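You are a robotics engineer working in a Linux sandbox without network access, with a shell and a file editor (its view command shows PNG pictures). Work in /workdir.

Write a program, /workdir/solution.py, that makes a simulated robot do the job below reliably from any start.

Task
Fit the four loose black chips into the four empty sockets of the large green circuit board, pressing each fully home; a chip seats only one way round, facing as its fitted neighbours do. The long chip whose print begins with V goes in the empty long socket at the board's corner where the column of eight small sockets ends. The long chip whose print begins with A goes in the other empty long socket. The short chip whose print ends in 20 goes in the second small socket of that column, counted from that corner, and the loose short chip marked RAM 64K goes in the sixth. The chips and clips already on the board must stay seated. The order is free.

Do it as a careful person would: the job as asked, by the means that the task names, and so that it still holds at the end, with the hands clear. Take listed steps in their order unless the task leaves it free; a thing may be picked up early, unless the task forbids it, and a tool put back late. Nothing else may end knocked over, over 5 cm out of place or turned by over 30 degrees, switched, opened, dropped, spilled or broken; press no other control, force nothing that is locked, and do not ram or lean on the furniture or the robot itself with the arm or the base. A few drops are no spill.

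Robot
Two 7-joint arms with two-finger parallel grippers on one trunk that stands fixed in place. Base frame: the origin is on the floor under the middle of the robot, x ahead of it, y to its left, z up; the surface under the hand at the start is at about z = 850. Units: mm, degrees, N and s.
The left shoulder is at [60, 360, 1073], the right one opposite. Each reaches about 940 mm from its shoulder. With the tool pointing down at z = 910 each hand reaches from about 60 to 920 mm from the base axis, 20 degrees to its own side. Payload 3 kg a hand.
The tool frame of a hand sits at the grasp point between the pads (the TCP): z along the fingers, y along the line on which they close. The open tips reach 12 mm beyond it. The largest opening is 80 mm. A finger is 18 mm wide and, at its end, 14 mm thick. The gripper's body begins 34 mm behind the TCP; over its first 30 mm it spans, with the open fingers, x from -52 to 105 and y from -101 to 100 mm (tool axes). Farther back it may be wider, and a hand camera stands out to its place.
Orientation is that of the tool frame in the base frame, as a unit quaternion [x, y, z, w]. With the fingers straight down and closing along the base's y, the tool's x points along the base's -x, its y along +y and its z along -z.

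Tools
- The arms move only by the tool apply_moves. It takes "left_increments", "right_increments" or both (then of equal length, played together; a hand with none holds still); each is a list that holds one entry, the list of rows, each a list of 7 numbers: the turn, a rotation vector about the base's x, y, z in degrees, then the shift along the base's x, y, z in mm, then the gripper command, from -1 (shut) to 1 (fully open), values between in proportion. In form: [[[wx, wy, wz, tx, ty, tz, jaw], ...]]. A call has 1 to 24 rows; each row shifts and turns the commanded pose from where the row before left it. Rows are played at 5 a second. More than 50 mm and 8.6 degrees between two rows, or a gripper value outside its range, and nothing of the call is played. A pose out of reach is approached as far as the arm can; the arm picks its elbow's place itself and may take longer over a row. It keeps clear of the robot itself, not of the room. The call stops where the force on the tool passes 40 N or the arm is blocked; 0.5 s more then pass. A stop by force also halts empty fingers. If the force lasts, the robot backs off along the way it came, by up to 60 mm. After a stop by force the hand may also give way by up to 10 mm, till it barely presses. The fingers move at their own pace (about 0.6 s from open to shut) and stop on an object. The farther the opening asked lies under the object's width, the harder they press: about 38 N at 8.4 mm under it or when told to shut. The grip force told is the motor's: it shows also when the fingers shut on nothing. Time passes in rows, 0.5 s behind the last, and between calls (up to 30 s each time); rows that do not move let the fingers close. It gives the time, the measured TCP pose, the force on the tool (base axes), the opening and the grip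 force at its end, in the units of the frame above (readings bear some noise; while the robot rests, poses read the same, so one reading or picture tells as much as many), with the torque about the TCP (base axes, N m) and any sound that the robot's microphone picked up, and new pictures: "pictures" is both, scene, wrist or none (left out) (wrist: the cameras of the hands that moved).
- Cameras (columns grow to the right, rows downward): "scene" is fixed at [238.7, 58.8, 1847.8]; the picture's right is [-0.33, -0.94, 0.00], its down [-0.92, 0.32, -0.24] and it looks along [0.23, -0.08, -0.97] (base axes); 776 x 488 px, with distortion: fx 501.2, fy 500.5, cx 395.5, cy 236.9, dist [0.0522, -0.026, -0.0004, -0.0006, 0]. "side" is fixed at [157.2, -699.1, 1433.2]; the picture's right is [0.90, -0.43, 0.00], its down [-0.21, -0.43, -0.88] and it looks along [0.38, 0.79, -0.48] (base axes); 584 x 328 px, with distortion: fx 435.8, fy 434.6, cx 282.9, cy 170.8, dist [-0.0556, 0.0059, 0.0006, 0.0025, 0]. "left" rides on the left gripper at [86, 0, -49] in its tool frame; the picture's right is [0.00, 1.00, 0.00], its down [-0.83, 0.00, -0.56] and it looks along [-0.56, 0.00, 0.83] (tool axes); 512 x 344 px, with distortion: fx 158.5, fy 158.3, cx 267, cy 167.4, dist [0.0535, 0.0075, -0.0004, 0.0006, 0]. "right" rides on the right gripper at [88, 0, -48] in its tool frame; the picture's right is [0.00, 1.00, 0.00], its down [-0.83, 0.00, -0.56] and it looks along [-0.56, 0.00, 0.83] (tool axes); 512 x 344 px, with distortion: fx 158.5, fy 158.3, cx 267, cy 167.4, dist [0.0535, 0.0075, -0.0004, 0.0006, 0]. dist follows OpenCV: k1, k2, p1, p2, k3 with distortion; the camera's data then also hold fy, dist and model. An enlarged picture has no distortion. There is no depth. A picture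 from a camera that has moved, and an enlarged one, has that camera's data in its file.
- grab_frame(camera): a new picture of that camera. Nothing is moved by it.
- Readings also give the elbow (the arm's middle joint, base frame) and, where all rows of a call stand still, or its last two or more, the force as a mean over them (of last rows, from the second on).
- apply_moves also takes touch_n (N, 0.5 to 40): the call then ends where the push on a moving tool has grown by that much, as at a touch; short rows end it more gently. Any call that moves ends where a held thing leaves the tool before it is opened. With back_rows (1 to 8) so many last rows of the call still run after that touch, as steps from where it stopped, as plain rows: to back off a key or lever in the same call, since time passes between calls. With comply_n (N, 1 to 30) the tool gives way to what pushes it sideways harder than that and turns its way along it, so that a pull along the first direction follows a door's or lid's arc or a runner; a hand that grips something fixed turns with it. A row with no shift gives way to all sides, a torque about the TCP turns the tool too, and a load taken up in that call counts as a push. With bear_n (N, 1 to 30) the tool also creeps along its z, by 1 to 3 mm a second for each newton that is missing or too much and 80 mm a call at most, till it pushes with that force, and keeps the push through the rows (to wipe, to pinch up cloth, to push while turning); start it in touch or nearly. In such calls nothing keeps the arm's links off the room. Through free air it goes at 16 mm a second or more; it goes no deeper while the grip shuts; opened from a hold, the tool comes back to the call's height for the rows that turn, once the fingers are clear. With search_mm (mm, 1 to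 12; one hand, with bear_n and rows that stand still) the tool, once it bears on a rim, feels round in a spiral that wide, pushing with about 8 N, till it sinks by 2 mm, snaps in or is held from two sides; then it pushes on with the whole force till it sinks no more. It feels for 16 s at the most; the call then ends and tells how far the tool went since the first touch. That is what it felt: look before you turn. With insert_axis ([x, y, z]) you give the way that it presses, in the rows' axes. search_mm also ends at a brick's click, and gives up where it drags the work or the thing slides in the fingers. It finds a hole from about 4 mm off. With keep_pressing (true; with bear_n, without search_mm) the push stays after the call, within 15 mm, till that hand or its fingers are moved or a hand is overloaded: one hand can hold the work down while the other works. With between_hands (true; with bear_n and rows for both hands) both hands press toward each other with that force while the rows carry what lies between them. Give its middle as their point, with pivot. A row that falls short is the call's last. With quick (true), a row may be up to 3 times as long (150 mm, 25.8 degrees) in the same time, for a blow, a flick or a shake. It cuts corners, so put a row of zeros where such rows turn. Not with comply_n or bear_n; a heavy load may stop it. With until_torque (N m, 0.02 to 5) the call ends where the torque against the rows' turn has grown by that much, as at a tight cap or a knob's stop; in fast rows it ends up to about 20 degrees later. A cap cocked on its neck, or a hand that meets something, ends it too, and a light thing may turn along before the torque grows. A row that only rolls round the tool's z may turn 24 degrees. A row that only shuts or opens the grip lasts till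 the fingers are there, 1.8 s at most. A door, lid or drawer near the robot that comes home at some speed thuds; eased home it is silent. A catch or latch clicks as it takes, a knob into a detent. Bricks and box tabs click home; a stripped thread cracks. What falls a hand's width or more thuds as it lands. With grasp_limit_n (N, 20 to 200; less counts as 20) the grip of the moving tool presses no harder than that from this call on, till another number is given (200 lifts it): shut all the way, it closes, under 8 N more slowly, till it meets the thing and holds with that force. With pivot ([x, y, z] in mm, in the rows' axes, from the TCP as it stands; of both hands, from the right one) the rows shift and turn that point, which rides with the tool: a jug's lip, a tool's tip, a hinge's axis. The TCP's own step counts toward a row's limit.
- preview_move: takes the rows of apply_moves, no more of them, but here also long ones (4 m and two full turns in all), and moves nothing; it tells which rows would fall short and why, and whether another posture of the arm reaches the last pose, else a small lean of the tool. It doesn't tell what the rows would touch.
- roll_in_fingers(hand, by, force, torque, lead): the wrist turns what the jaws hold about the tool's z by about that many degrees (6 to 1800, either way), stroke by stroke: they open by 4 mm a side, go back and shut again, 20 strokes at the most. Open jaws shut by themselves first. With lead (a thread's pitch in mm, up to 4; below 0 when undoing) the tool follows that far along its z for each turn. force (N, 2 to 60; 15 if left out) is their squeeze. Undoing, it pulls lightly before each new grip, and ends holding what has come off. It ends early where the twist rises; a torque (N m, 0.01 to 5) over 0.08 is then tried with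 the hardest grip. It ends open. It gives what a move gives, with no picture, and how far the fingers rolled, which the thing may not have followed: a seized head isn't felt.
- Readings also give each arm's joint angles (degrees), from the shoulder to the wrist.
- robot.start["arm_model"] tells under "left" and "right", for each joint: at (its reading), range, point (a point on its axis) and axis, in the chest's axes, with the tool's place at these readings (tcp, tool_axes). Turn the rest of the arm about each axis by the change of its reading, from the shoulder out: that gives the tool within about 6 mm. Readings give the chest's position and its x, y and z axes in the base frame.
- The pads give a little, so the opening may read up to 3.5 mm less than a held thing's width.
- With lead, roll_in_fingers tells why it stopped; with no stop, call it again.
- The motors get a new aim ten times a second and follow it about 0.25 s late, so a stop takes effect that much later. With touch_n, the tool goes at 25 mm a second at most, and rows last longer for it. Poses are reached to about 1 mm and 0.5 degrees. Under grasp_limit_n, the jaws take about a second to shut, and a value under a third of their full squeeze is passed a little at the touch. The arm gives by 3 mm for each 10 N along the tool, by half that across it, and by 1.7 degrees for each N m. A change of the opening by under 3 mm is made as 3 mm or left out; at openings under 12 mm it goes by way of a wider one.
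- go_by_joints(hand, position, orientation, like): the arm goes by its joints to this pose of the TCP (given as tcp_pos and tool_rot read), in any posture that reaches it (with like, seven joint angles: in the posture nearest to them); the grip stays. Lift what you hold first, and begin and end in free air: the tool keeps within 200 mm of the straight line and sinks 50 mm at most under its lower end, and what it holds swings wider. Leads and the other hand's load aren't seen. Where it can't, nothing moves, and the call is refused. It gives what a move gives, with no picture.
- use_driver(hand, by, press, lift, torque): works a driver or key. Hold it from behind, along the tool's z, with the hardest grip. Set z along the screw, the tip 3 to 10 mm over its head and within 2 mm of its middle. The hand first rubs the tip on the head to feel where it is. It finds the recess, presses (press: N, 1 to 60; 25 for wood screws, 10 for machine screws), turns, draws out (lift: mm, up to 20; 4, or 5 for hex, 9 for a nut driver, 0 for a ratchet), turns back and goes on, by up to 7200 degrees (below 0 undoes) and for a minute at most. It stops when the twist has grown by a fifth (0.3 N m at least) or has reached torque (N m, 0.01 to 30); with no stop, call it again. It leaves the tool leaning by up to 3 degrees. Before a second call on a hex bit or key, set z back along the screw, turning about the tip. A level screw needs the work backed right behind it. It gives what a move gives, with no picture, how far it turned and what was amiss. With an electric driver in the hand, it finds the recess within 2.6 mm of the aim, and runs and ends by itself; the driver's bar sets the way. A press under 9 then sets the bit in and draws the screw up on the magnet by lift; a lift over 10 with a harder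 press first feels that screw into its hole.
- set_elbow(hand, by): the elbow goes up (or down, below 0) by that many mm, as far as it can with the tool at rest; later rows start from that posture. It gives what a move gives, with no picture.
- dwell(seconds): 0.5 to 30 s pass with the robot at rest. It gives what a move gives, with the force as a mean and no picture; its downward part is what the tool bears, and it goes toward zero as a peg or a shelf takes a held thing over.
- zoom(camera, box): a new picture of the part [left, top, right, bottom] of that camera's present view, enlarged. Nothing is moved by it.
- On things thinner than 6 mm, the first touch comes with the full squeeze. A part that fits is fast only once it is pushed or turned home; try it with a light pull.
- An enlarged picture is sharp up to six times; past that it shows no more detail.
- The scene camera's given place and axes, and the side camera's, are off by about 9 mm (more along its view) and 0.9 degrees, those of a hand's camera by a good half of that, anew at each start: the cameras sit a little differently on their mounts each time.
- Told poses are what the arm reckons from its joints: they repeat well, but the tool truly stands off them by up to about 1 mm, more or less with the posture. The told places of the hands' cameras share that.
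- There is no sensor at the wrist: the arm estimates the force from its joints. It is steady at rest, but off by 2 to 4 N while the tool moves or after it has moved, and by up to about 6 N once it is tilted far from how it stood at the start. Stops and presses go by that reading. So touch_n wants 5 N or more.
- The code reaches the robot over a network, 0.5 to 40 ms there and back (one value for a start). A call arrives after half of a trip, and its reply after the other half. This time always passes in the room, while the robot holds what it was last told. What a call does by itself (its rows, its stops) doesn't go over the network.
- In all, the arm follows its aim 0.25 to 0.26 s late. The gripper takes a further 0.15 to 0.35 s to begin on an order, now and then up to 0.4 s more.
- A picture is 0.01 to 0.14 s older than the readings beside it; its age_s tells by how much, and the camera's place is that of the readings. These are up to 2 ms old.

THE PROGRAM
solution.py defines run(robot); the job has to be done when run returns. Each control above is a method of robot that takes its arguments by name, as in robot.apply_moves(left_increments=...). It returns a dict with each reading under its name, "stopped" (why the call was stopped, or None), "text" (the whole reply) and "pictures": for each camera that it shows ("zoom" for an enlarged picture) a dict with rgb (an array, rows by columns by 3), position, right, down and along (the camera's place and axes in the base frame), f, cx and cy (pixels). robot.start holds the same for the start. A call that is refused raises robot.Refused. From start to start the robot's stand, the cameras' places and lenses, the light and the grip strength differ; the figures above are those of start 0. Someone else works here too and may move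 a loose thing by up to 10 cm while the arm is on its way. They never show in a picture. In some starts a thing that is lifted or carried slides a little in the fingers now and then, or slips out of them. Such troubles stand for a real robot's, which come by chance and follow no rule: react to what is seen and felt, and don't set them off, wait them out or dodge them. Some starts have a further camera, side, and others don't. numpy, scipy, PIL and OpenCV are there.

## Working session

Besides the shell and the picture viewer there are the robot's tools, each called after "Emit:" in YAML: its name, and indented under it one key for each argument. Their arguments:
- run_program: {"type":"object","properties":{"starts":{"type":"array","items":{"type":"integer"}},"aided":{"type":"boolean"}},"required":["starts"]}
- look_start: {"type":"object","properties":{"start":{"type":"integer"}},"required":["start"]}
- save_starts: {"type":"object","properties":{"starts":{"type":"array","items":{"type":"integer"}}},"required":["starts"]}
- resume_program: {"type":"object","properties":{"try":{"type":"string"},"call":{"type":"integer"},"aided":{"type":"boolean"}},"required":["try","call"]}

Start 0 reads:
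clock: 0.0
left_tcp_pos: [496.6, 228.7, 1150.3]
left_tool_rot: [0.0, 1.0, 0.0, 0.001]
left_contact_force: [0.0, 0.0, 0.0]
left_torque: [0.0, 0.0, 0.0]
left_grip_width: 80.1
left_grasp_force: 0.2
left_joint angles: [7.4, -18.9, 8.3, 126.9, 2.8, 71.8, 14.3]
left_elbow: [34.1, 350.9, 1398.0]
right_tcp_pos: [509.1, -151.5, 1070.2]
right_tool_rot: [0.0, 1.0, 0.0, 0.0]
right_contact_force: [0.0, 0.0, 0.0]
right_torque: [0.0, 0.0, 0.0]
right_grip_width: 80.1
right_grasp_force: 0.1
right_joint angles: [19.3, -8.8, 5.4, 128.8, 1.0, 59.9, 24.2]
right_elbow: [88.2, -342.0, 1397.9]
chest position: [-0.1, 0.1, 1073.0]
chest axes: [[1.0, -0.0002, 0.0], [0.0002, 1.0, 0.0], [0.0, 0.0, 1.0]]
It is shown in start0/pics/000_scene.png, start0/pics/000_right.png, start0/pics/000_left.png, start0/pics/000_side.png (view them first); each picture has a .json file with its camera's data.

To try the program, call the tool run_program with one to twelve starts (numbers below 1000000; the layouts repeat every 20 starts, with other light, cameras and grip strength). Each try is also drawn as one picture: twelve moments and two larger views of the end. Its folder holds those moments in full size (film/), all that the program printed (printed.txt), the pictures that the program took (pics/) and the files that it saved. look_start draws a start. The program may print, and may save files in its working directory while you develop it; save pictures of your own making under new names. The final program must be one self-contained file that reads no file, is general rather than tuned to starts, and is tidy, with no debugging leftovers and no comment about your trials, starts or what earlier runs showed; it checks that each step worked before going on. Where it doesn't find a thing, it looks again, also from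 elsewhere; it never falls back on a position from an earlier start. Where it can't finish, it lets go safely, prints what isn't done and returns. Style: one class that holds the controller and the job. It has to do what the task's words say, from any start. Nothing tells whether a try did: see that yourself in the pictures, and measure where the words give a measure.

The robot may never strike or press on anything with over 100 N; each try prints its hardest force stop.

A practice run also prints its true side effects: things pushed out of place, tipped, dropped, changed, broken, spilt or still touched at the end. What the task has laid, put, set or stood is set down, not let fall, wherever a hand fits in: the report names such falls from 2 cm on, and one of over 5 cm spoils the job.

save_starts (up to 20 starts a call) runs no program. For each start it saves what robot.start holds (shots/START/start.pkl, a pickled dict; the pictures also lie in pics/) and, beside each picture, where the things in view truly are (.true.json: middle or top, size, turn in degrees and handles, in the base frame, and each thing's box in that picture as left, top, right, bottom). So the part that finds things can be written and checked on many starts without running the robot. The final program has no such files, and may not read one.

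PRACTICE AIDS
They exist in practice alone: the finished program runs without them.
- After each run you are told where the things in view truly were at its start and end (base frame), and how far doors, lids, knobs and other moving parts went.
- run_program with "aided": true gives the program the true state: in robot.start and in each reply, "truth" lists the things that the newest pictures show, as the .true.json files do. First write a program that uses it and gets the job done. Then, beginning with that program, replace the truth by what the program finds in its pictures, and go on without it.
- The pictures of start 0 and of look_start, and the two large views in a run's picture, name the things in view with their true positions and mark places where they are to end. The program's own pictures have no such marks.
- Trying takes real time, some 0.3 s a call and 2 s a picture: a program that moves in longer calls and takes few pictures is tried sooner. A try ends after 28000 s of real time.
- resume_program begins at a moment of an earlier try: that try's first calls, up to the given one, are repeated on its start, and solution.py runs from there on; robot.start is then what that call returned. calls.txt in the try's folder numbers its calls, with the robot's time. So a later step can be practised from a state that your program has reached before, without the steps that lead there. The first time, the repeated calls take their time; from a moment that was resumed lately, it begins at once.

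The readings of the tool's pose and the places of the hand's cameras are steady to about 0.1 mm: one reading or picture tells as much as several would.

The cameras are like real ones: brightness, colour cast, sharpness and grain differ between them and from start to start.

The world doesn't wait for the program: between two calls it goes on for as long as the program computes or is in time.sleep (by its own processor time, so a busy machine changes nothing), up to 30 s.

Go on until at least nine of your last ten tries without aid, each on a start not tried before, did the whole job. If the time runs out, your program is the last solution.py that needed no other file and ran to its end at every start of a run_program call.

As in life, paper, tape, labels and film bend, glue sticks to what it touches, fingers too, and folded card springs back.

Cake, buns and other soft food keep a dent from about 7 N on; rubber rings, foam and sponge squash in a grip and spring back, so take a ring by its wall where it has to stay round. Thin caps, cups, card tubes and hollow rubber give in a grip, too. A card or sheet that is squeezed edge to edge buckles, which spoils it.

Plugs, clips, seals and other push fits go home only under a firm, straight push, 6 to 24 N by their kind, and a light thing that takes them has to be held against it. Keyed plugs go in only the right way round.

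```bash
cd /workdir && ls -laR . | head -60 && cat start0/pics/*.json | head -150; nproc; free -g; python3 -c "import cv2, numpy, scipy; print(cv2.__version__, numpy.__version__, scipy.__version__)"
```

```text
.:
total 16
drwxr-xr-x  4 agent agent 4096 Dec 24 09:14 .
drwxr-xr-x 22 root  root  4096 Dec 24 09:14 ..
drwxr-xr-x  2 agent agent 4096 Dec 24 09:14 pics
drwxr-xr-x  3 agent agent 4096 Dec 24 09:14 start0

./pics:
total 8
drwxr-xr-x 2 agent agent 4096 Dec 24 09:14 .
drwxr-xr-x 4 agent agent 4096 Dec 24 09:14 ..

./start0:
total 12
drwxr-xr-x 3 agent agent 4096 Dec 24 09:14 .
drwxr-xr-x 4 agent agent 4096 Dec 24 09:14 ..
drwxr-xr-x 2 agent agent 4096 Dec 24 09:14 pics

./start0/pics:
total 1408
drwxr-xr-x 2 agent agent   4096 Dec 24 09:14 .
drwxr-xr-x 3 agent agent   4096 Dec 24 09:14 ..
-rw-r--r-- 1 agent agent    271 Jan  1  1970 000_left.json
-rw-r--r-- 1 agent agent 279859 Jan  1  1970 000_left.png
-rw-r--r-- 1 agent agent    271 Jan  1  1970 000_right.json
-rw-r--r-- 1 agent agent 264866 Jan  1  1970 000_right.png
-rw-r--r-- 1 agent agent    275 Jan  1  1970 000_scene.json
-rw-r--r-- 1 agent agent 594809 Jan  1  1970 000_scene.png
-rw-r--r-- 1 agent agent    275 Jan  1  1970 000_side.json
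-rw-r--r-- 1 agent agent 266473 Jan  1  1970 000_side.png
{"position": [409.7, 228.4, 1199.4], "right": [0.0009, 1.0, 0.0007], "down": [0.8263, -0.0012, 0.5633], "along": [0.5633, 0.0001, -0.8263], "f": 158.5, "cx": 267.0, "cy": 167.4, "fy": 158.3, "dist": [0.0535, 0.0075, -0.0004, 0.0006, 0], "model": "radial", "age_s": 0.041}{"position": [422.3, -151.1, 1117.4], "right": [0.0006, 1.0, 0.0012], "down": [0.8265, -0.0012, 0.5629], "along": [0.5629, 0.0006, -0.8265], "f": 158.5, "cx": 267.0, "cy": 167.4, "fy": 158.3, "dist": [0.0535, 0.0075, -0.0004, 0.0006, 0], "model": "radial", "age_s": 0.03}{"position": [238.7, 58.8, 1847.8], "right": [-0.3305, -0.9438, 0.0], "down": [-0.9156, 0.3206, -0.2426], "along": [0.2289, -0.0802, -0.9701], "f": 501.2, "cx": 395.5, "cy": 236.9, "fy": 500.5, "dist": [0.0522, -0.026, -0.0004, -0.0006, 0], "model": "radial", "age_s": 0.045}{"position": [157.2, -699.1, 1433.2], "right": [0.9022, -0.4313, 0.0], "down": [-0.2054, -0.4296, -0.8793], "along": [0.3793, 0.7933, -0.4762], "f": 435.8, "cx": 282.9, "cy": 170.8, "fy": 434.6, "dist": [-0.0556, 0.0059, 0.0006, 0.0025, 0], "model": "radial", "age_s": 0.026}2
               total        used        free      shared  buff/cache   available
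Mem:               3           0           3           0           0           3
Swap:              0           0           0
4.12.0 2.3.5 1.16.1
```

View /workdir/start0/pics/000_scene.png

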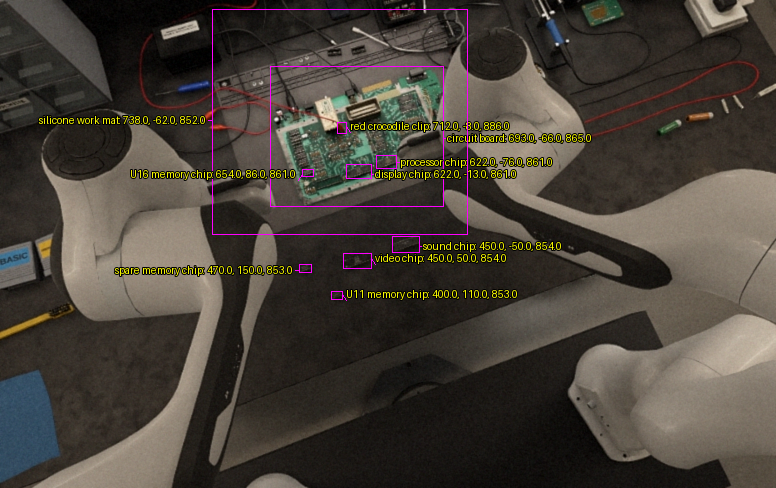

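View /workdir/start0/pics/000_right.png

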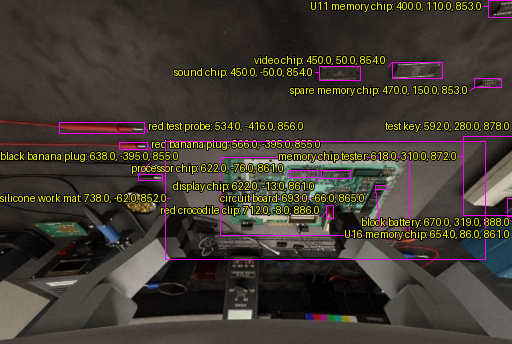

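View /workdir/start0/pics/000_left.png

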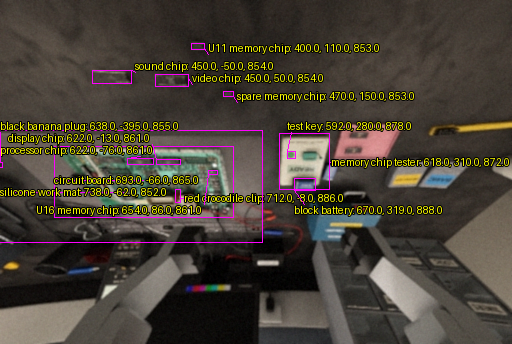

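View /workdir/start0/pics/000_side.png

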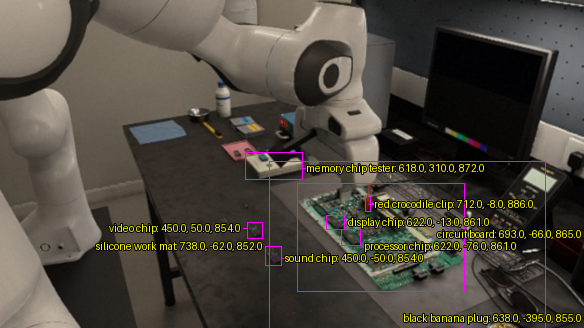

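Emit:
save_starts:
  starts: [0,1,2,3,4,5,6,7,8,9,10,11,12,13,14,15,16,17,18,19]

```text
shots/0: start.pkl, pics/000_scene.true.json, pics/000_right.true.json, pics/000_left.true.json, pics/000_side.true.json
shots/1: start.pkl, pics/000_scene.true.json, pics/000_right.true.json, pics/000_left.true.json, pics/000_side.true.json
shots/2: start.pkl, pics/000_scene.true.json, pics/000_right.true.json, pics/000_left.true.json, pics/000_side.true.json
shots/3: start.pkl, pics/000_scene.true.json, pics/000_right.true.json, pics/000_left.true.json, pics/000_side.true.json
shots/4: start.pkl, pics/000_scene.true.json, pics/000_right.true.json, pics/000_left.true.json, pics/000_side.true.json
shots/5: start.pkl, pics/000_scene.true.json, pics/000_right.true.json, pics/000_left.true.json, pics/000_side.true.json
shots/6: start.pkl, pics/000_scene.true.json, pics/000_right.true.json, pics/000_left.true.json, pics/000_side.true.json
shots/7: start.pkl, pics/000_scene.true.json, pics/000_right.true.json, pics/000_left.true.json, pics/000_side.true.json
shots/8: start.pkl, pics/000_scene.true.json, pics/000_right.true.json, pics/000_left.true.json, pics/000_side.true.json
shots/9: start.pkl, pics/000_scene.true.json, pics/000_right.true.json, pics/000_left.true.json, pics/000_side.true.json
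shots/10: start.pkl, pics/000_scene.true.json, pics/000_right.true.json, pics/000_left.true.json, pics/000_side.true.json
shots/11: start.pkl, pics/000_scene.true.json, pics/000_right.true.json, pics/000_left.true.json, pics/000_side.true.json
shots/12: start.pkl, pics/000_scene.true.json, pics/000_right.true.json, pics/000_left.true.json, pics/000_side.true.json
shots/13: start.pkl, pics/000_scene.true.json, pics/000_right.true.json, pics/000_left.true.json, pics/000_side.true.json
shots/14: start.pkl, pics/000_scene.true.json, pics/000_right.true.json, pics/000_left.true.json, pics/000_side.true.json
shots/15: start.pkl, pics/000_scene.true.json, pics/000_right.true.json, pics/000_left.true.json, pics/000_side.true.json
shots/16: start.pkl, pics/000_scene.true.json, pics/000_right.true.json, pics/000_left.true.json, pics/000_side.true.json
shots/17: start.pkl, pics/000_scene.true.json, pics/000_right.true.json, pics/000_left.true.json, pics/000_side.true.json
shots/18: start.pkl, pics/000_scene.true.json, pics/000_right.true.json, pics/000_left.true.json, pics/000_side.true.json
shots/19: start.pkl, pics/000_scene.true.json, pics/000_right.true.json, pics/000_left.true.json, pics/000_side.true.json
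```

```bash
cd /workdir && ls shots/0 shots/0/pics && cat shots/0/pics/000_scene.true.json && echo && python3 -c "
import pickle
d=pickle.load(open('shots/0/start.pkl','rb'))
for k,v in d.items():
    if k=='pictures':
        for c,p in v.items(): print(c,{a:(b if a!='rgb' else b.shape) for a,b in p.items()})
    else: print(k,repr(v))
"
```

```text
shots/0:
pics
start.pkl

shots/0/pics:
000_left.json
000_left.png
000_left.true.json
000_right.json
000_right.png
000_right.true.json
000_scene.json
000_scene.png
000_scene.true.json
000_side.json
000_side.png
000_side.true.json
{"time_s": 0.0, "things": [{"name": "circuit board", "centre": [693.0, -66.0, 865.0], "size": [367.0, 208.0, 27.0], "yaw": -90.0, "tilt": 0, "foot_top_z": [852.0, 879.0], "box": [270, 66, 443, 206]}, {"name": "sound chip", "centre": [450.0, -50.0, 854.0], "size": [52.0, 15.0, 7.0], "yaw": -90.0, "tilt": 0, "foot_top_z": [850.0, 857.0], "box": [392, 236, 419, 252]}, {"name": "processor chip", "centre": [622.0, -76.0, 861.0], "size": [52.0, 15.0, 7.0], "yaw": -90.0, "tilt": 0, "foot_top_z": [858.0, 865.0], "box": [376, 155, 396, 168]}, {"name": "display chip", "centre": [622.0, -13.0, 861.0], "size": [52.0, 15.0, 7.0], "yaw": -90.0, "tilt": 0, "foot_top_z": [858.0, 865.0], "box": [346, 164, 371, 178]}, {"name": "test key", "centre": [592.0, 280.0, 878.0], "handles": [[592.0, 280.0, 879.0]], "moves": "slides", "axis": [0.0, 0.0, -1.0], "now": -0.0, "shut_open": [0.0, 2.0]}, {"name": "video chip", "centre": [450.0, 50.0, 854.0], "size": [52.0, 15.0, 7.0], "yaw": -90.0, "tilt": 0, "foot_top_z": [850.0, 857.0], "box": [343, 253, 371, 268]}, {"name": "spare memory chip", "centre": [470.0, 150.0, 853.0], "size": [20.0, 8.0, 7.0], "yaw": -90.0, "tilt": 0, "foot_top_z": [850.0, 857.0], "box": [299, 264, 311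, 272]}, {"name": "red crocodile clip", "centre": [712.0, -8.0, 886.0], "size": [14.0, 13.0, 36.0], "yaw": -90.0, "tilt": 0, "foot_top_z": [868.0, 904.0], "box": [337, 122, 346, 133]}, {"name": "memory chip tester", "centre": [618.0, 310.0, 872.0], "size": [100.0, 135.0, 44.0], "yaw": -90.0, "tilt": 0, "foot_top_z": [850.0, 894.0]}, {"name": "block battery", "centre": [670.0, 319.0, 888.0], "size": [45.0, 26.0, 17.0], "yaw": -90.0, "tilt": 0, "foot_top_z": [879.0, 896.0]}, {"name": "red banana plug", "centre": [566.0, -395.0, 855.0], "size": [10.0, 10.0, 30.0], "yaw": 63.0, "tilt": 90, "foot_top_z": [850.0, 860.0]}, {"name": "U11 memory chip", "centre": [400.0, 110.0, 853.0], "size": [20.0, 8.0, 7.0], "yaw": -90.0, "tilt": 0, "foot_top_z": [850.0, 857.0], "box": [331, 291, 342, 299]}, {"name": "silicone work mat", "centre": [738.0, -62.0, 852.0], "size": [549.0, 356.0, 5.0], "yaw": -91.0, "tilt": 0, "foot_top_z": [850.0, 855.0], "box": [212, 9, 467, 234]}, {"name": "red test probe", "centre": [534.0, -416.0, 856.0], "size": [122.0, 13.0, 13.0], "yaw": -90.0, "tilt": 1, "foot_top_z": [848.0, 864.0]}, {"name": "U16 memory chip", "centre": [654.0, 86.0, 861.0], "size": [20.0, 8.0, 7.0], "yaw": -90.0, "tilt": 0, "foot_top_z": [858.0, 864.0], "box": [302, 169, 313, 176]}, {"name": "black banana plug", "centre": [638.0, -395.0, 855.0], "size": [10.0, 10.0, 30.0], "yaw": 82.0, "tilt": 90, "foot_top_z": [850.0, 860.0]}]}
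stopped None
text 'clock: 0.0\nleft_tcp_pos: [496.6, 228.7, 1150.3]\nleft_tool_rot: [0.0, 1.0, 0.0, 0.001]\nleft_contact_force: [0.0, 0.0, 0.0]\nleft_torque: [0.0, 0.0, 0.0]\nleft_grip_width: 80.1\nleft_grasp_force: 0.2\nleft_joint angles: [7.4, -18.9, 8.3, 126.9, 2.8, 71.8, 14.3]\nleft_elbow: [34.1, 350.9, 1398.0]\nright_tcp_pos: [509.1, -151.5, 1070.2]\nright_tool_rot: [0.0, 1.0, 0.0, 0.0]\nright_contact_force: [0.0, 0.0, 0.0]\nright_torque: [0.0, 0.0, 0.0]\nright_grip_width: 80.1\nright_grasp_force: 0.1\nright_joint angles: [19.3, -8.8, 5.4, 128.8, 1.0, 59.9, 24.2]\nright_elbow: [88.2, -342.0, 1397.9]\nchest position: [-0.1, 0.1, 1073.0]\nchest axes: [[1.0, -0.0002, 0.0], [0.0002, 1.0, 0.0], [0.0, 0.0, 1.0]]'
clock 0.0
left_tcp_pos [496.6, 228.7, 1150.3]
left_tool_rot [0.0, 1.0, 0.0, 0.001]
left_contact_force [0.0, 0.0, 0.0]
left_torque [0.0, 0.0, 0.0]
left_grip_width 80.1
left_grasp_force 0.2
left_joint angles [7.4, -18.9, 8.3, 126.9, 2.8, 71.8, 14.3]
left_elbow [34.1, 350.9, 1398.0]
right_tcp_pos [509.1, -151.5, 1070.2]
right_tool_rot [0.0, 1.0, 0.0, 0.0]
right_contact_force [0.0, 0.0, 0.0]
right_torque [0.0, 0.0, 0.0]
right_grip_width 80.1
right_grasp_force 0.1
right_joint angles [19.3, -8.8, 5.4, 128.8, 1.0, 59.9, 24.2]
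right_elbow [88.2, -342.0, 1397.9]
chest position [-0.1, 0.1, 1073.0]
chest axes [[1.0, -0.0002, 0.0], [0.0002, 1.0, 0.0], [0.0, 0.0, 1.0]]
scene {'position': array([ 238.7,   58.8, 1847.8]), 'right': array([-0.3305, -0.9438,  0.    ]), 'down': array([-0.9156,  0.3206, -0.2426]), 'along': array([ 0.2289, -0.0802, -0.9701]), 'f': 501.2, 'cx': 395.5, 'cy': 236.9, 'fy': 500.5, 'dist': array([ 0.0522, -0.026 , -0.0004, -0.0006,  0.    ]), 'model': 'radial', 'age_s': 0.045, 'rgb': (488, 776, 3)}
right {'position': array([ 422.3, -151.1, 1117.4]), 'right': array([6.0e-04, 1.0e+00, 1.2e-03]), 'down': array([ 0.8265, -0.0012,  0.5629]), 'along': array([ 5.629e-01,  6.000e-04, -8.265e-01]), 'f': 158.5, 'cx': 267.0, 'cy': 167.4, 'fy': 158.3, 'dist': array([ 0.0535,  0.0075, -0.0004,  0.0006,  0.    ]), 'model': 'radial', 'age_s': 0.03, 'rgb': (344, 512, 3)}
left {'position': array([ 409.7,  228.4, 1199.4]), 'right': array([9.e-04, 1.e+00, 7.e-04]), 'down': array([ 0.8263, -0.0012,  0.5633]), 'along': array([ 5.633e-01,  1.000e-04, -8.263e-01]), 'f': 158.5, 'cx': 267.0, 'cy': 167.4, 'fy': 158.3, 'dist': array([ 0.0535,  0.0075, -0.0004,  0.0006,  0.    ]), 'model': 'radial', 'age_s': 0.041, 'rgb': (344, 512, 3)}
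side {'position': array([ 157.2, -699.1, 1433.2]), 'right': array([ 0.9022, -0.4313,  0.    ]), 'down': array([-0.2054, -0.4296, -0.8793]), 'along': array([ 0.3793,  0.7933, -0.4762]), 'f': 435.8, 'cx': 282.9, 'cy': 170.8, 'fy': 434.6, 'dist': array([-0.0556,  0.0059,  0.0006,  0.0025,  0.    ]), 'model': 'radial', 'age_s': 0.026, 'rgb': (328, 584, 3)}
arm_model {'left': {'at': [7.36, -18.87, 8.3, 126.86, 2.8, 71.78, 14.33], 'range': [[-164.0, 164.0], [-99.0, 99.0], [-164.0, 164.0], [6.0, 174.0], [-164.0, 164.0], [-33.0, 179.0], [-209.0, 119.0]], 'point': [[60.0, 360.0, 0.0], [60.0, 360.0, 0.0], [-41.4, 373.1, 299.0], [33.7, 351.4, 325.4], [411.1, 250.7, 284.1], [411.1, 250.7, 284.1], [496.5, 228.9, 177.2]], 'axis': [[0.0, 0.0, -1.0], [0.1281, 0.9918, 0.0], [0.3207, -0.0414, -0.9463], [0.2623, 0.9639, 0.0467], [-0.9206, 0.2354, 0.3116], [0.2478, 0.9688, 0.0002], [-0.0011, 0.0001, 1.0]], 'slides': [False, False, False, False, False, False, False], 'tcp': [496.6, 228.9, 77.2], 'tool_axes': [[-1.0, 0.0003, -0.0011], [0.0003, 1.0, -0.0001], [0.0011, -0.0001, -1.0]]}, 'right': {'at': [19.3, -8.81, 5.42, 128.84, 0.97, 59.9, 24.18], 'range': [[-164.0, 164.0], [-99.0, 99.0], [-164.0, 164.0], [6.0, 174.0], [-164.0, 164.0], [-33.0, 179.0], [-209.0, 119.0]], 'point': [[60.0, -360.0, 0.0], [60.0, -360.0, 0.0], [14.3, -376.0, 312.3], [88.3, -341.8, 324.9], [428.6, -187.5, 203.9], [428.6, -187.5, 203.9], [509.0, -151.4, 97.0]], 'axis': [[0.0, 0.0, 1.0], [-0.3305, 0.9438, 0.0], [-0.1446, -0.0506, 0.9882], [-0.4172, 0.9087, -0.0145], [0.7896, 0.3545, -0.5009], [-0.4095, 0.9123, 0.0002], [0.0006, 0.0005, -1.0]], 'slides': [False, False, False, False, False, False, False], 'tcp': [509.1, -151.4, -3.0], 'tool_axes': [[-1.0, 0.0, -0.0006], [0.0, 1.0, 0.0005], [0.0006, 0.0005, -1.0]]}}
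```

```bash
cd /workdir && cat > /tmp/ls.py <<'E'
import json,glob,pickle,sys
for s in range(20):
    T={}
    for f in glob.glob(f'shots/{s}/pics/*.true.json'):
        for t in json.load(open(f))['things']: T[t['name']]=t
    d=pickle.load(open(f'shots/{s}/start.pkl','rb'))
    print('==',s,d['left_tcp_pos'],d['right_tcp_pos'],d['left_tool_rot'],d['chest position'],list(d['pictures']), d['pictures']['scene']['position'],d['pictures']['scene']['f'],d['pictures']['left']['f'],d['pictures']['right']['f'],d['pictures']['left']['rgb'].shape,d['pictures']['scene']['rgb'].shape)
    for n in sorted(T):
        if 'chip' in n and 'tester' not in n or 'board' in n or 'clip' in n or 'mat' in n:
            t=T[n];print('   ',n,t['centre'],t.get('yaw'),t.get('tilt'),t.get('foot_top_z'))
E
python3 /tmp/ls.py
```

```text
== 0 [496.6, 228.7, 1150.3] [509.1, -151.5, 1070.2] [0.0, 1.0, 0.0, 0.001] [-0.1, 0.1, 1073.0] ['scene', 'right', 'left', 'side'] [ 238.7   58.8 1847.8] 501.2 158.5 158.5 (344, 512, 3) (488, 776, 3)
    U11 memory chip [400.0, 110.0, 853.0] -90.0 0 [850.0, 857.0]
    U16 memory chip [654.0, 86.0, 861.0] -90.0 0 [858.0, 864.0]
    circuit board [693.0, -66.0, 865.0] -90.0 0 [852.0, 879.0]
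    display chip [622.0, -13.0, 861.0] -90.0 0 [858.0, 865.0]
    processor chip [622.0, -76.0, 861.0] -90.0 0 [858.0, 865.0]
    red crocodile clip [712.0, -8.0, 886.0] -90.0 0 [868.0, 904.0]
    silicone work mat [738.0, -62.0, 852.0] -91.0 0 [850.0, 855.0]
    sound chip [450.0, -50.0, 854.0] -90.0 0 [850.0, 857.0]
    spare memory chip [470.0, 150.0, 853.0] -90.0 0 [850.0, 857.0]
    video chip [450.0, 50.0, 854.0] -90.0 0 [850.0, 857.0]
== 1 [530.0, 190.6, 1067.1] [506.0, -239.4, 1092.4] [-0.001, 1.0, 0.0, -0.001] [0.0, -0.0, 1073.2] ['scene', 'right', 'left', 'side'] [ 581.  -206.9 1858.2] 442.2 158.5 158.5 (344, 512, 3) (488, 776, 3)
    U12 memory chip [655.0, 36.0, 861.0] -90.0 0 [858.0, 864.0]
    U13 memory chip [642.0, 36.0, 861.0] -90.0 0 [858.0, 864.0]
    U14 memory chip [629.0, 36.0, 861.0] -90.0 0 [858.0, 864.0]
    U16 memory chip [604.0, 36.0, 861.0] -90.0 0 [858.0, 864.0]
    circuit board [643.0, -116.0, 865.0] -90.0 0 [852.0, 879.0]
    processor chip [572.0, -126.0, 861.0] -90.0 0 [858.0, 865.0]
    spare memory chip [420.0, 100.0, 853.0] -90.0 0 [850.0, 857.0]
    windowed chip [503.0, 378.0, 859.0] -92.0 0 [855.0, 862.0]
== 2 [643.7, 198.4, 1116.4] [584.2, -211.1, 1154.8] [0.001, 1.0, -0.001, 0.001] [0.1, -0.1, 1072.9] ['scene', 'right', 'left', 'side'] [ 723.7 -205.  1837.6] 439.3 158.5 158.5 (344, 512, 3) (488, 776, 3)
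    U10 memory chip [732.0, 36.0, 861.0] -90.0 0 [858.0, 864.0]
    U12 memory chip [705.0, 36.0, 861.0] -90.0 0 [858.0, 864.0]
    U13 memory chip [692.0, 36.0, 861.0] -90.0 0 [858.0, 864.0]
    U14 memory chip [679.0, 36.0, 861.0] -90.0 0 [858.0, 864.0]
    U16 memory chip [654.0, 36.0, 861.0] -90.0 0 [858.0, 864.0]
    circuit board [693.0, -116.0, 865.0] -90.0 0 [852.0, 879.0]
    jumper clip [811.0, 178.0, 855.0] -90.0 0 [850.0, 860.0]
    processor chip [622.0, -126.0, 861.0] -90.0 0 [858.0, 865.0]
== 3 [481.5, 241.5, 1084.1] [657.9, -159.1, 1148.5] [0.0, 1.0, 0.0, 0.0] [0.1, 0.0, 1073.0] ['scene', 'right', 'left', 'side'] [ 397.6  -19.1 1883.1] 664.3 158.5 158.5 (344, 512, 3) (488, 776, 3)
    U11 memory chip [400.0, 110.0, 853.0] -90.0 0 [850.0, 857.0]
    U16 memory chip [654.0, 86.0, 861.0] -90.0 0 [858.0, 864.0]
    circuit board [693.0, -66.0, 865.0] -90.0 0 [852.0, 879.0]
    display chip [622.0, -13.0, 861.0] -90.0 0 [858.0, 865.0]
    processor chip [622.0, -76.0, 861.0] -90.0 0 [858.0, 865.0]
    red crocodile clip [712.0, -8.0, 886.0] -90.0 0 [868.0, 904.0]
    spare memory chip [470.0, 150.0, 853.0] -90.0 0 [850.0, 857.0]
    video chip [450.0, 50.0, 854.0] -90.0 0 [850.0, 857.0]
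    windowed chip [591.0, 428.0, 859.0] -87.0 0 [855.0, 862.0]
== 4 [500.7, 190.0, 1138.8] [568.2, -278.8, 1065.0] [0.001, 1.0, 0.0, 0.0] [0.1, 0.0, 1072.9] ['scene', 'right', 'left', 'side'] [ 367.3  -81.7 1884. ] 528.2 158.5 158.5 (344, 512, 3) (488, 776, 3)
    circuit board [643.0, -116.0, 865.0] -90.0 0 [852.0, 879.0]
    display chip [572.0, -63.0, 861.0] -90.0 0 [858.0, 865.0]
    processor chip [572.0, -126.0, 861.0] -90.0 0 [858.0, 865.0]
    red crocodile clip [662.0, -58.0, 886.0] -90.0 0 [868.0, 904.0]
    silicone work mat [688.0, -112.0, 852.0] -91.0 0 [850.0, 855.0]
    spare memory chip [420.0, 100.0, 853.0] -90.0 0 [850.0, 857.0]
== 5 [627.7, 223.9, 1156.0] [513.4, -284.9, 1054.9] [0.0, 1.0, 0.0, 0.0] [-0.2, 0.0, 1073.0] ['scene', 'right', 'left', 'side'] [ 408.1  102.3 1882.4] 664.3 158.5 158.5 (344, 512, 3) (488, 776, 3)
    circuit board [693.0, -116.0, 865.0] -90.0 0 [852.0, 879.0]
    display chip [622.0, -63.0, 861.0] -90.0 0 [858.0, 865.0]
    processor chip [622.0, -126.0, 861.0] -90.0 0 [858.0, 865.0]
    sound chip [450.0, -100.0, 854.0] -90.0 0 [850.0, 857.0]
    windowed chip [591.0, 378.0, 859.0] -87.0 0 [855.0, 862.0]
== 6 [628.6, 305.6, 1135.0] [585.5, -185.4, 1148.1] [0.0, 1.0, 0.001, 0.0] [0.1, 0.1, 1073.1] ['scene', 'right', 'left', 'side'] [ 366.    71.1 1898.2] 567.0 158.5 158.5 (344, 512, 3) (488, 776, 3)
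    chip tray [572.0, 450.0, 854.0] -90.0 0 [850.0, 859.0]
    circuit board [693.0, -66.0, 865.0] -90.0 0 [852.0, 879.0]
    display chip [622.0, -13.0, 861.0] -90.0 0 [858.0, 865.0]
    processor chip [622.0, -76.0, 861.0] -90.0 0 [858.0, 865.0]
    red crocodile clip [712.0, -8.0, 886.0] -90.0 0 [868.0, 904.0]
    windowed chip [553.0, 428.0, 859.0] -92.0 0 [855.0, 862.0]
== 7 [592.3, 282.5, 1155.0] [583.7, -304.1, 1085.7] [-0.001, 1.0, -0.001, 0.0] [-0.2, -0.2, 1073.0] ['scene', 'right', 'left', 'side'] [ 670.4  149.3 1863. ] 664.3 158.5 158.5 (344, 512, 3) (488, 776, 3)
    circuit board [643.0, -116.0, 865.0] -90.0 0 [852.0, 879.0]
    processor chip [572.0, -126.0, 861.0] -90.0 0 [858.0, 865.0]
    windowed chip [541.0, 378.0, 859.0] -87.0 0 [855.0, 862.0]
== 8 [506.8, 147.9, 1118.3] [555.6, -207.8, 1153.2] [0.0, 1.0, 0.0, -0.001] [-0.0, 0.1, 1073.0] ['scene', 'right', 'left', 'side'] [ 481.5   91.7 1858.2] 664.3 158.5 158.5 (344, 512, 3) (488, 776, 3)
    U11 memory chip [400.0, 60.0, 853.0] -90.0 0 [850.0, 857.0]
    U12 memory chip [705.0, 36.0, 861.0] -90.0 0 [858.0, 864.0]
    U13 memory chip [692.0, 36.0, 861.0] -90.0 0 [858.0, 864.0]
    U14 memory chip [679.0, 36.0, 861.0] -90.0 0 [858.0, 864.0]
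    U16 memory chip [654.0, 36.0, 861.0] -90.0 0 [858.0, 864.0]
    circuit board [693.0, -116.0, 865.0] -90.0 0 [852.0, 879.0]
    display chip [622.0, -63.0, 861.0] -90.0 0 [858.0, 865.0]
    processor chip [622.0, -126.0, 861.0] -90.0 0 [858.0, 865.0]
    red crocodile clip [712.0, -58.0, 886.0] -90.0 0 [868.0, 904.0]
    sound chip [450.0, -100.0, 854.0] -90.0 0 [850.0, 857.0]
    spare memory chip [470.0, 100.0, 853.0] -90.0 0 [850.0, 857.0]
    video chip [450.0, 0.0, 854.0] -90.0 0 [850.0, 857.0]
== 9 [454.9, 263.5, 1063.7] [590.5, -204.2, 1147.9] [0.001, 1.0, 0.0, -0.001] [-0.2, -0.1, 1072.9] ['scene', 'right', 'left', 'side'] [ 595.6  251.8 1849.2] 664.3 158.5 158.5 (344, 512, 3) (488, 776, 3)
    U11 memory chip [400.0, 110.0, 853.0] -90.0 0 [850.0, 857.0]
    U16 memory chip [654.0, 86.0, 861.0] -90.0 0 [858.0, 864.0]
    chip tray [572.0, 450.0, 854.0] -90.0 0 [850.0, 859.0]
    circuit board [693.0, -66.0, 865.0] -90.0 0 [852.0, 879.0]
    display chip [622.0, -13.0, 861.0] -90.0 0 [858.0, 865.0]
    processor chip [622.0, -76.0, 861.0] -90.0 0 [858.0, 865.0]
    spare memory chip [470.0, 150.0, 853.0] -90.0 0 [850.0, 857.0]
    video chip [450.0, 50.0, 854.0] -90.0 0 [850.0, 857.0]
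    windowed chip [591.0, 428.0, 859.0] -87.0 0 [855.0, 862.0]
== 10 [622.9, 234.9, 1152.9] [614.1, -260.4, 1145.1] [0.0, 1.0, 0.0, 0.0] [-0.2, -0.1, 1072.9] ['scene', 'right', 'left', 'side'] [ 216.7  238.9 1830.5] 613.0 158.5 158.5 (344, 512, 3) (488, 776, 3)
    black crocodile clip [748.0, -116.0, 864.0] -90.0 0 [857.0, 871.0]
    circuit board [643.0, -116.0, 865.0] -90.0 0 [852.0, 879.0]
    jumper clip [761.0, 178.0, 855.0] -90.0 0 [850.0, 860.0]
    processor chip [572.0, -126.0, 861.0] -90.0 0 [858.0, 865.0]
    red crocodile clip [662.0, -58.0, 886.0] -90.0 0 [868.0, 904.0]
    silicone work mat [688.0, -112.0, 852.0] -91.0 0 [850.0, 855.0]
    windowed chip [541.0, 378.0, 859.0] -87.0 0 [855.0, 862.0]
== 11 [607.9, 240.3, 1055.6] [625.0, -243.2, 1089.3] [0.0, 1.0, 0.0, 0.0] [-0.0, -0.2, 1073.0] ['scene', 'right', 'left', 'side'] [ 573.    -6.5 1895.2] 664.3 158.5 158.5 (344, 512, 3) (488, 776, 3)
    U16 memory chip [654.0, 36.0, 861.0] -90.0 0 [858.0, 864.0]
    chip tray [572.0, 400.0, 854.0] -90.0 0 [850.0, 859.0]
    circuit board [693.0, -116.0, 865.0] -90.0 0 [852.0, 879.0]
    processor chip [622.0, -126.0, 861.0] -90.0 0 [858.0, 865.0]
    spare memory chip [470.0, 100.0, 853.0] -90.0 0 [850.0, 857.0]
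    windowed chip [553.0, 378.0, 859.0] -92.0 0 [855.0, 862.0]
== 12 [597.1, 272.9, 1114.5] [518.0, -197.5, 1090.8] [0.001, 1.0, 0.0, 0.001] [-0.0, 0.2, 1073.1] ['scene', 'right', 'left', 'side'] [ 541.7  -50.3 1902.6] 604.4 158.5 158.5 (344, 512, 3) (488, 776, 3)
    chip tray [522.0, 400.0, 854.0] -90.0 0 [850.0, 859.0]
    circuit board [643.0, -116.0, 865.0] -90.0 0 [852.0, 879.0]
    display chip [572.0, -63.0, 861.0] -90.0 0 [858.0, 865.0]
    processor chip [572.0, -126.0, 861.0] -90.0 0 [858.0, 865.0]
    red crocodile clip [662.0, -58.0, 886.0] -90.0 0 [868.0, 904.0]
    sound chip [400.0, -100.0, 854.0] -90.0 0 [850.0, 857.0]
    windowed chip [503.0, 378.0, 859.0] -92.0 0 [855.0, 862.0]
== 13 [523.8, 232.6, 1109.2] [550.9, -239.9, 1126.2] [0.0, 1.0, 0.0, 0.0] [-0.1, 0.1, 1073.1] ['scene', 'right', 'left', 'side'] [ 671.8   52.9 1871.7] 664.3 158.5 158.5 (344, 512, 3) (488, 776, 3)
    U11 memory chip [400.0, 60.0, 853.0] -90.0 0 [850.0, 857.0]
    chip tray [572.0, 400.0, 854.0] -90.0 0 [850.0, 859.0]
    circuit board [693.0, -116.0, 865.0] -90.0 0 [852.0, 879.0]
    display chip [622.0, -63.0, 861.0] -90.0 0 [858.0, 865.0]
    processor chip [622.0, -126.0, 861.0] -90.0 0 [858.0, 865.0]
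    sound chip [450.0, -100.0, 854.0] -90.0 0 [850.0, 857.0]
    spare memory chip [470.0, 100.0, 853.0] -90.0 0 [850.0, 857.0]
    windowed chip [591.0, 378.0, 859.0] -87.0 0 [855.0, 862.0]
== 14 [621.2, 211.7, 1137.0] [491.1, -233.6, 1113.0] [0.0, 1.0, 0.0, -0.001] [0.0, -0.2, 1072.9] ['scene', 'right', 'left', 'side'] [ 511.2 -154.2 2237. ] 664.3 158.5 158.5 (344, 512, 3) (488, 776, 3)
    U14 memory chip [679.0, 36.0, 861.0] -90.0 0 [858.0, 864.0]
    U16 memory chip [654.0, 36.0, 861.0] -90.0 0 [858.0, 864.0]
    circuit board [693.0, -116.0, 865.0] -90.0 0 [852.0, 879.0]
    display chip [622.0, -63.0, 861.0] -90.0 0 [858.0, 865.0]
    processor chip [622.0, -126.0, 861.0] -90.0 0 [858.0, 865.0]
    sound chip [450.0, -100.0, 854.0] -90.0 0 [850.0, 857.0]
    windowed chip [553.0, 378.0, 859.0] -92.0 0 [855.0, 862.0]
== 15 [616.3, 311.8, 1090.3] [461.6, -246.3, 1141.6] [0.0, 1.0, 0.0, 0.001] [-0.1, 0.1, 1072.9] ['scene', 'right', 'left', 'side'] [ 534.   319.4 1865.6] 664.3 158.5 158.5 (344, 512, 3) (488, 776, 3)
    chip tray [572.0, 400.0, 854.0] -90.0 0 [850.0, 859.0]
    circuit board [693.0, -116.0, 865.0] -90.0 0 [852.0, 879.0]
    jumper clip [811.0, 178.0, 855.0] -90.0 0 [850.0, 860.0]
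    sound chip [450.0, -100.0, 854.0] -90.0 0 [850.0, 857.0]
    windowed chip [553.0, 378.0, 859.0] -92.0 0 [855.0, 862.0]
== 16 [474.4, 212.4, 1072.4] [496.2, -267.4, 1129.1] [0.0, 1.0, 0.0, 0.0] [-0.1, -0.1, 1073.0] ['scene', 'right', 'left', 'side'] [ 742.9  -16.3 1849.8] 627.3 158.5 158.5 (344, 512, 3) (488, 776, 3)
    U11 memory chip [400.0, 60.0, 853.0] -90.0 0 [850.0, 857.0]
    U16 memory chip [654.0, 36.0, 861.0] -90.0 0 [858.0, 864.0]
    chip tray [572.0, 400.0, 854.0] -90.0 0 [850.0, 859.0]
    circuit board [693.0, -116.0, 865.0] -90.0 0 [852.0, 879.0]
    processor chip [622.0, -126.0, 861.0] -90.0 0 [858.0, 865.0]
    sound chip [450.0, -100.0, 854.0] -90.0 0 [850.0, 857.0]
    spare memory chip [470.0, 100.0, 853.0] -90.0 0 [850.0, 857.0]
    video chip [450.0, 0.0, 854.0] -90.0 0 [850.0, 857.0]
    windowed chip [591.0, 378.0, 859.0] -87.0 0 [855.0, 862.0]
== 17 [488.1, 232.0, 1124.6] [564.7, -233.0, 1119.0] [0.0, 1.0, 0.0, 0.0] [-0.0, -0.1, 1073.1] ['scene', 'right', 'left', 'side'] [ 460.3 -142.5 1891.7] 659.5 158.5 158.5 (344, 512, 3) (488, 776, 3)
    U11 memory chip [400.0, 60.0, 853.0] -90.0 0 [850.0, 857.0]
    chip tray [572.0, 400.0, 854.0] -90.0 0 [850.0, 859.0]
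    circuit board [693.0, -116.0, 865.0] -90.0 0 [852.0, 879.0]
    display chip [622.0, -63.0, 861.0] -90.0 0 [858.0, 865.0]
    processor chip [622.0, -126.0, 861.0] -90.0 0 [858.0, 865.0]
    red crocodile clip [712.0, -58.0, 886.0] -90.0 0 [868.0, 904.0]
    sound chip [450.0, -100.0, 854.0] -90.0 0 [850.0, 857.0]
    spare memory chip [470.0, 100.0, 853.0] -90.0 0 [850.0, 857.0]
    windowed chip [591.0, 378.0, 859.0] -87.0 0 [855.0, 862.0]
== 18 [615.0, 243.7, 1068.7] [505.0, -219.1, 1084.5] [0.0, 1.0, 0.0, 0.0] [-0.1, -0.1, 1073.1] ['scene', 'right', 'left', 'side'] [ 412.9  174.7 1876.5] 664.3 158.5 158.5 (344, 512, 3) (488, 776, 3)
    chip tray [572.0, 400.0, 854.0] -90.0 0 [850.0, 859.0]
    circuit board [693.0, -116.0, 865.0] -90.0 0 [852.0, 879.0]
    display chip [622.0, -63.0, 861.0] -90.0 0 [858.0, 865.0]
    processor chip [622.0, -126.0, 861.0] -90.0 0 [858.0, 865.0]
    sound chip [450.0, -100.0, 854.0] -90.0 0 [850.0, 857.0]
    windowed chip [553.0, 378.0, 859.0] -92.0 0 [855.0, 862.0]
== 19 [591.8, 232.2, 1109.5] [612.8, -306.0, 1134.2] [0.0, 1.0, 0.0, 0.0] [0.1, -0.0, 1073.1] ['scene', 'right', 'left', 'side'] [ 353.1  171.6 1863.1] 664.3 158.5 158.5 (344, 512, 3) (488, 776, 3)
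    U16 memory chip [654.0, 36.0, 861.0] -90.0 0 [858.0, 864.0]
    chip tray [572.0, 400.0, 854.0] -90.0 0 [850.0, 859.0]
    circuit board [693.0, -116.0, 865.0] -90.0 0 [852.0, 879.0]
    spare memory chip [470.0, 100.0, 853.0] -90.0 0 [850.0, 857.0]
    windowed chip [553.0, 378.0, 859.0] -92.0 0 [855.0, 862.0]
```

```bash
cd /workdir && mkdir -p view && python3 -c "
import pickle,numpy as np,cv2
for k in range(0,20,4):
    ims=[pickle.load(open(f'shots/{s}/start.pkl','rb'))['pictures']['scene']['rgb'] for s in range(k,k+4)]
    ims=[cv2.resize(i,(776,488)) for i in ims]
    m=np.vstack([np.hstack(ims[:2]),np.hstack(ims[2:])])
    cv2.imwrite(f'view/scene{k}.png',m[...,::-1])
"
```

```text
(no output)
```

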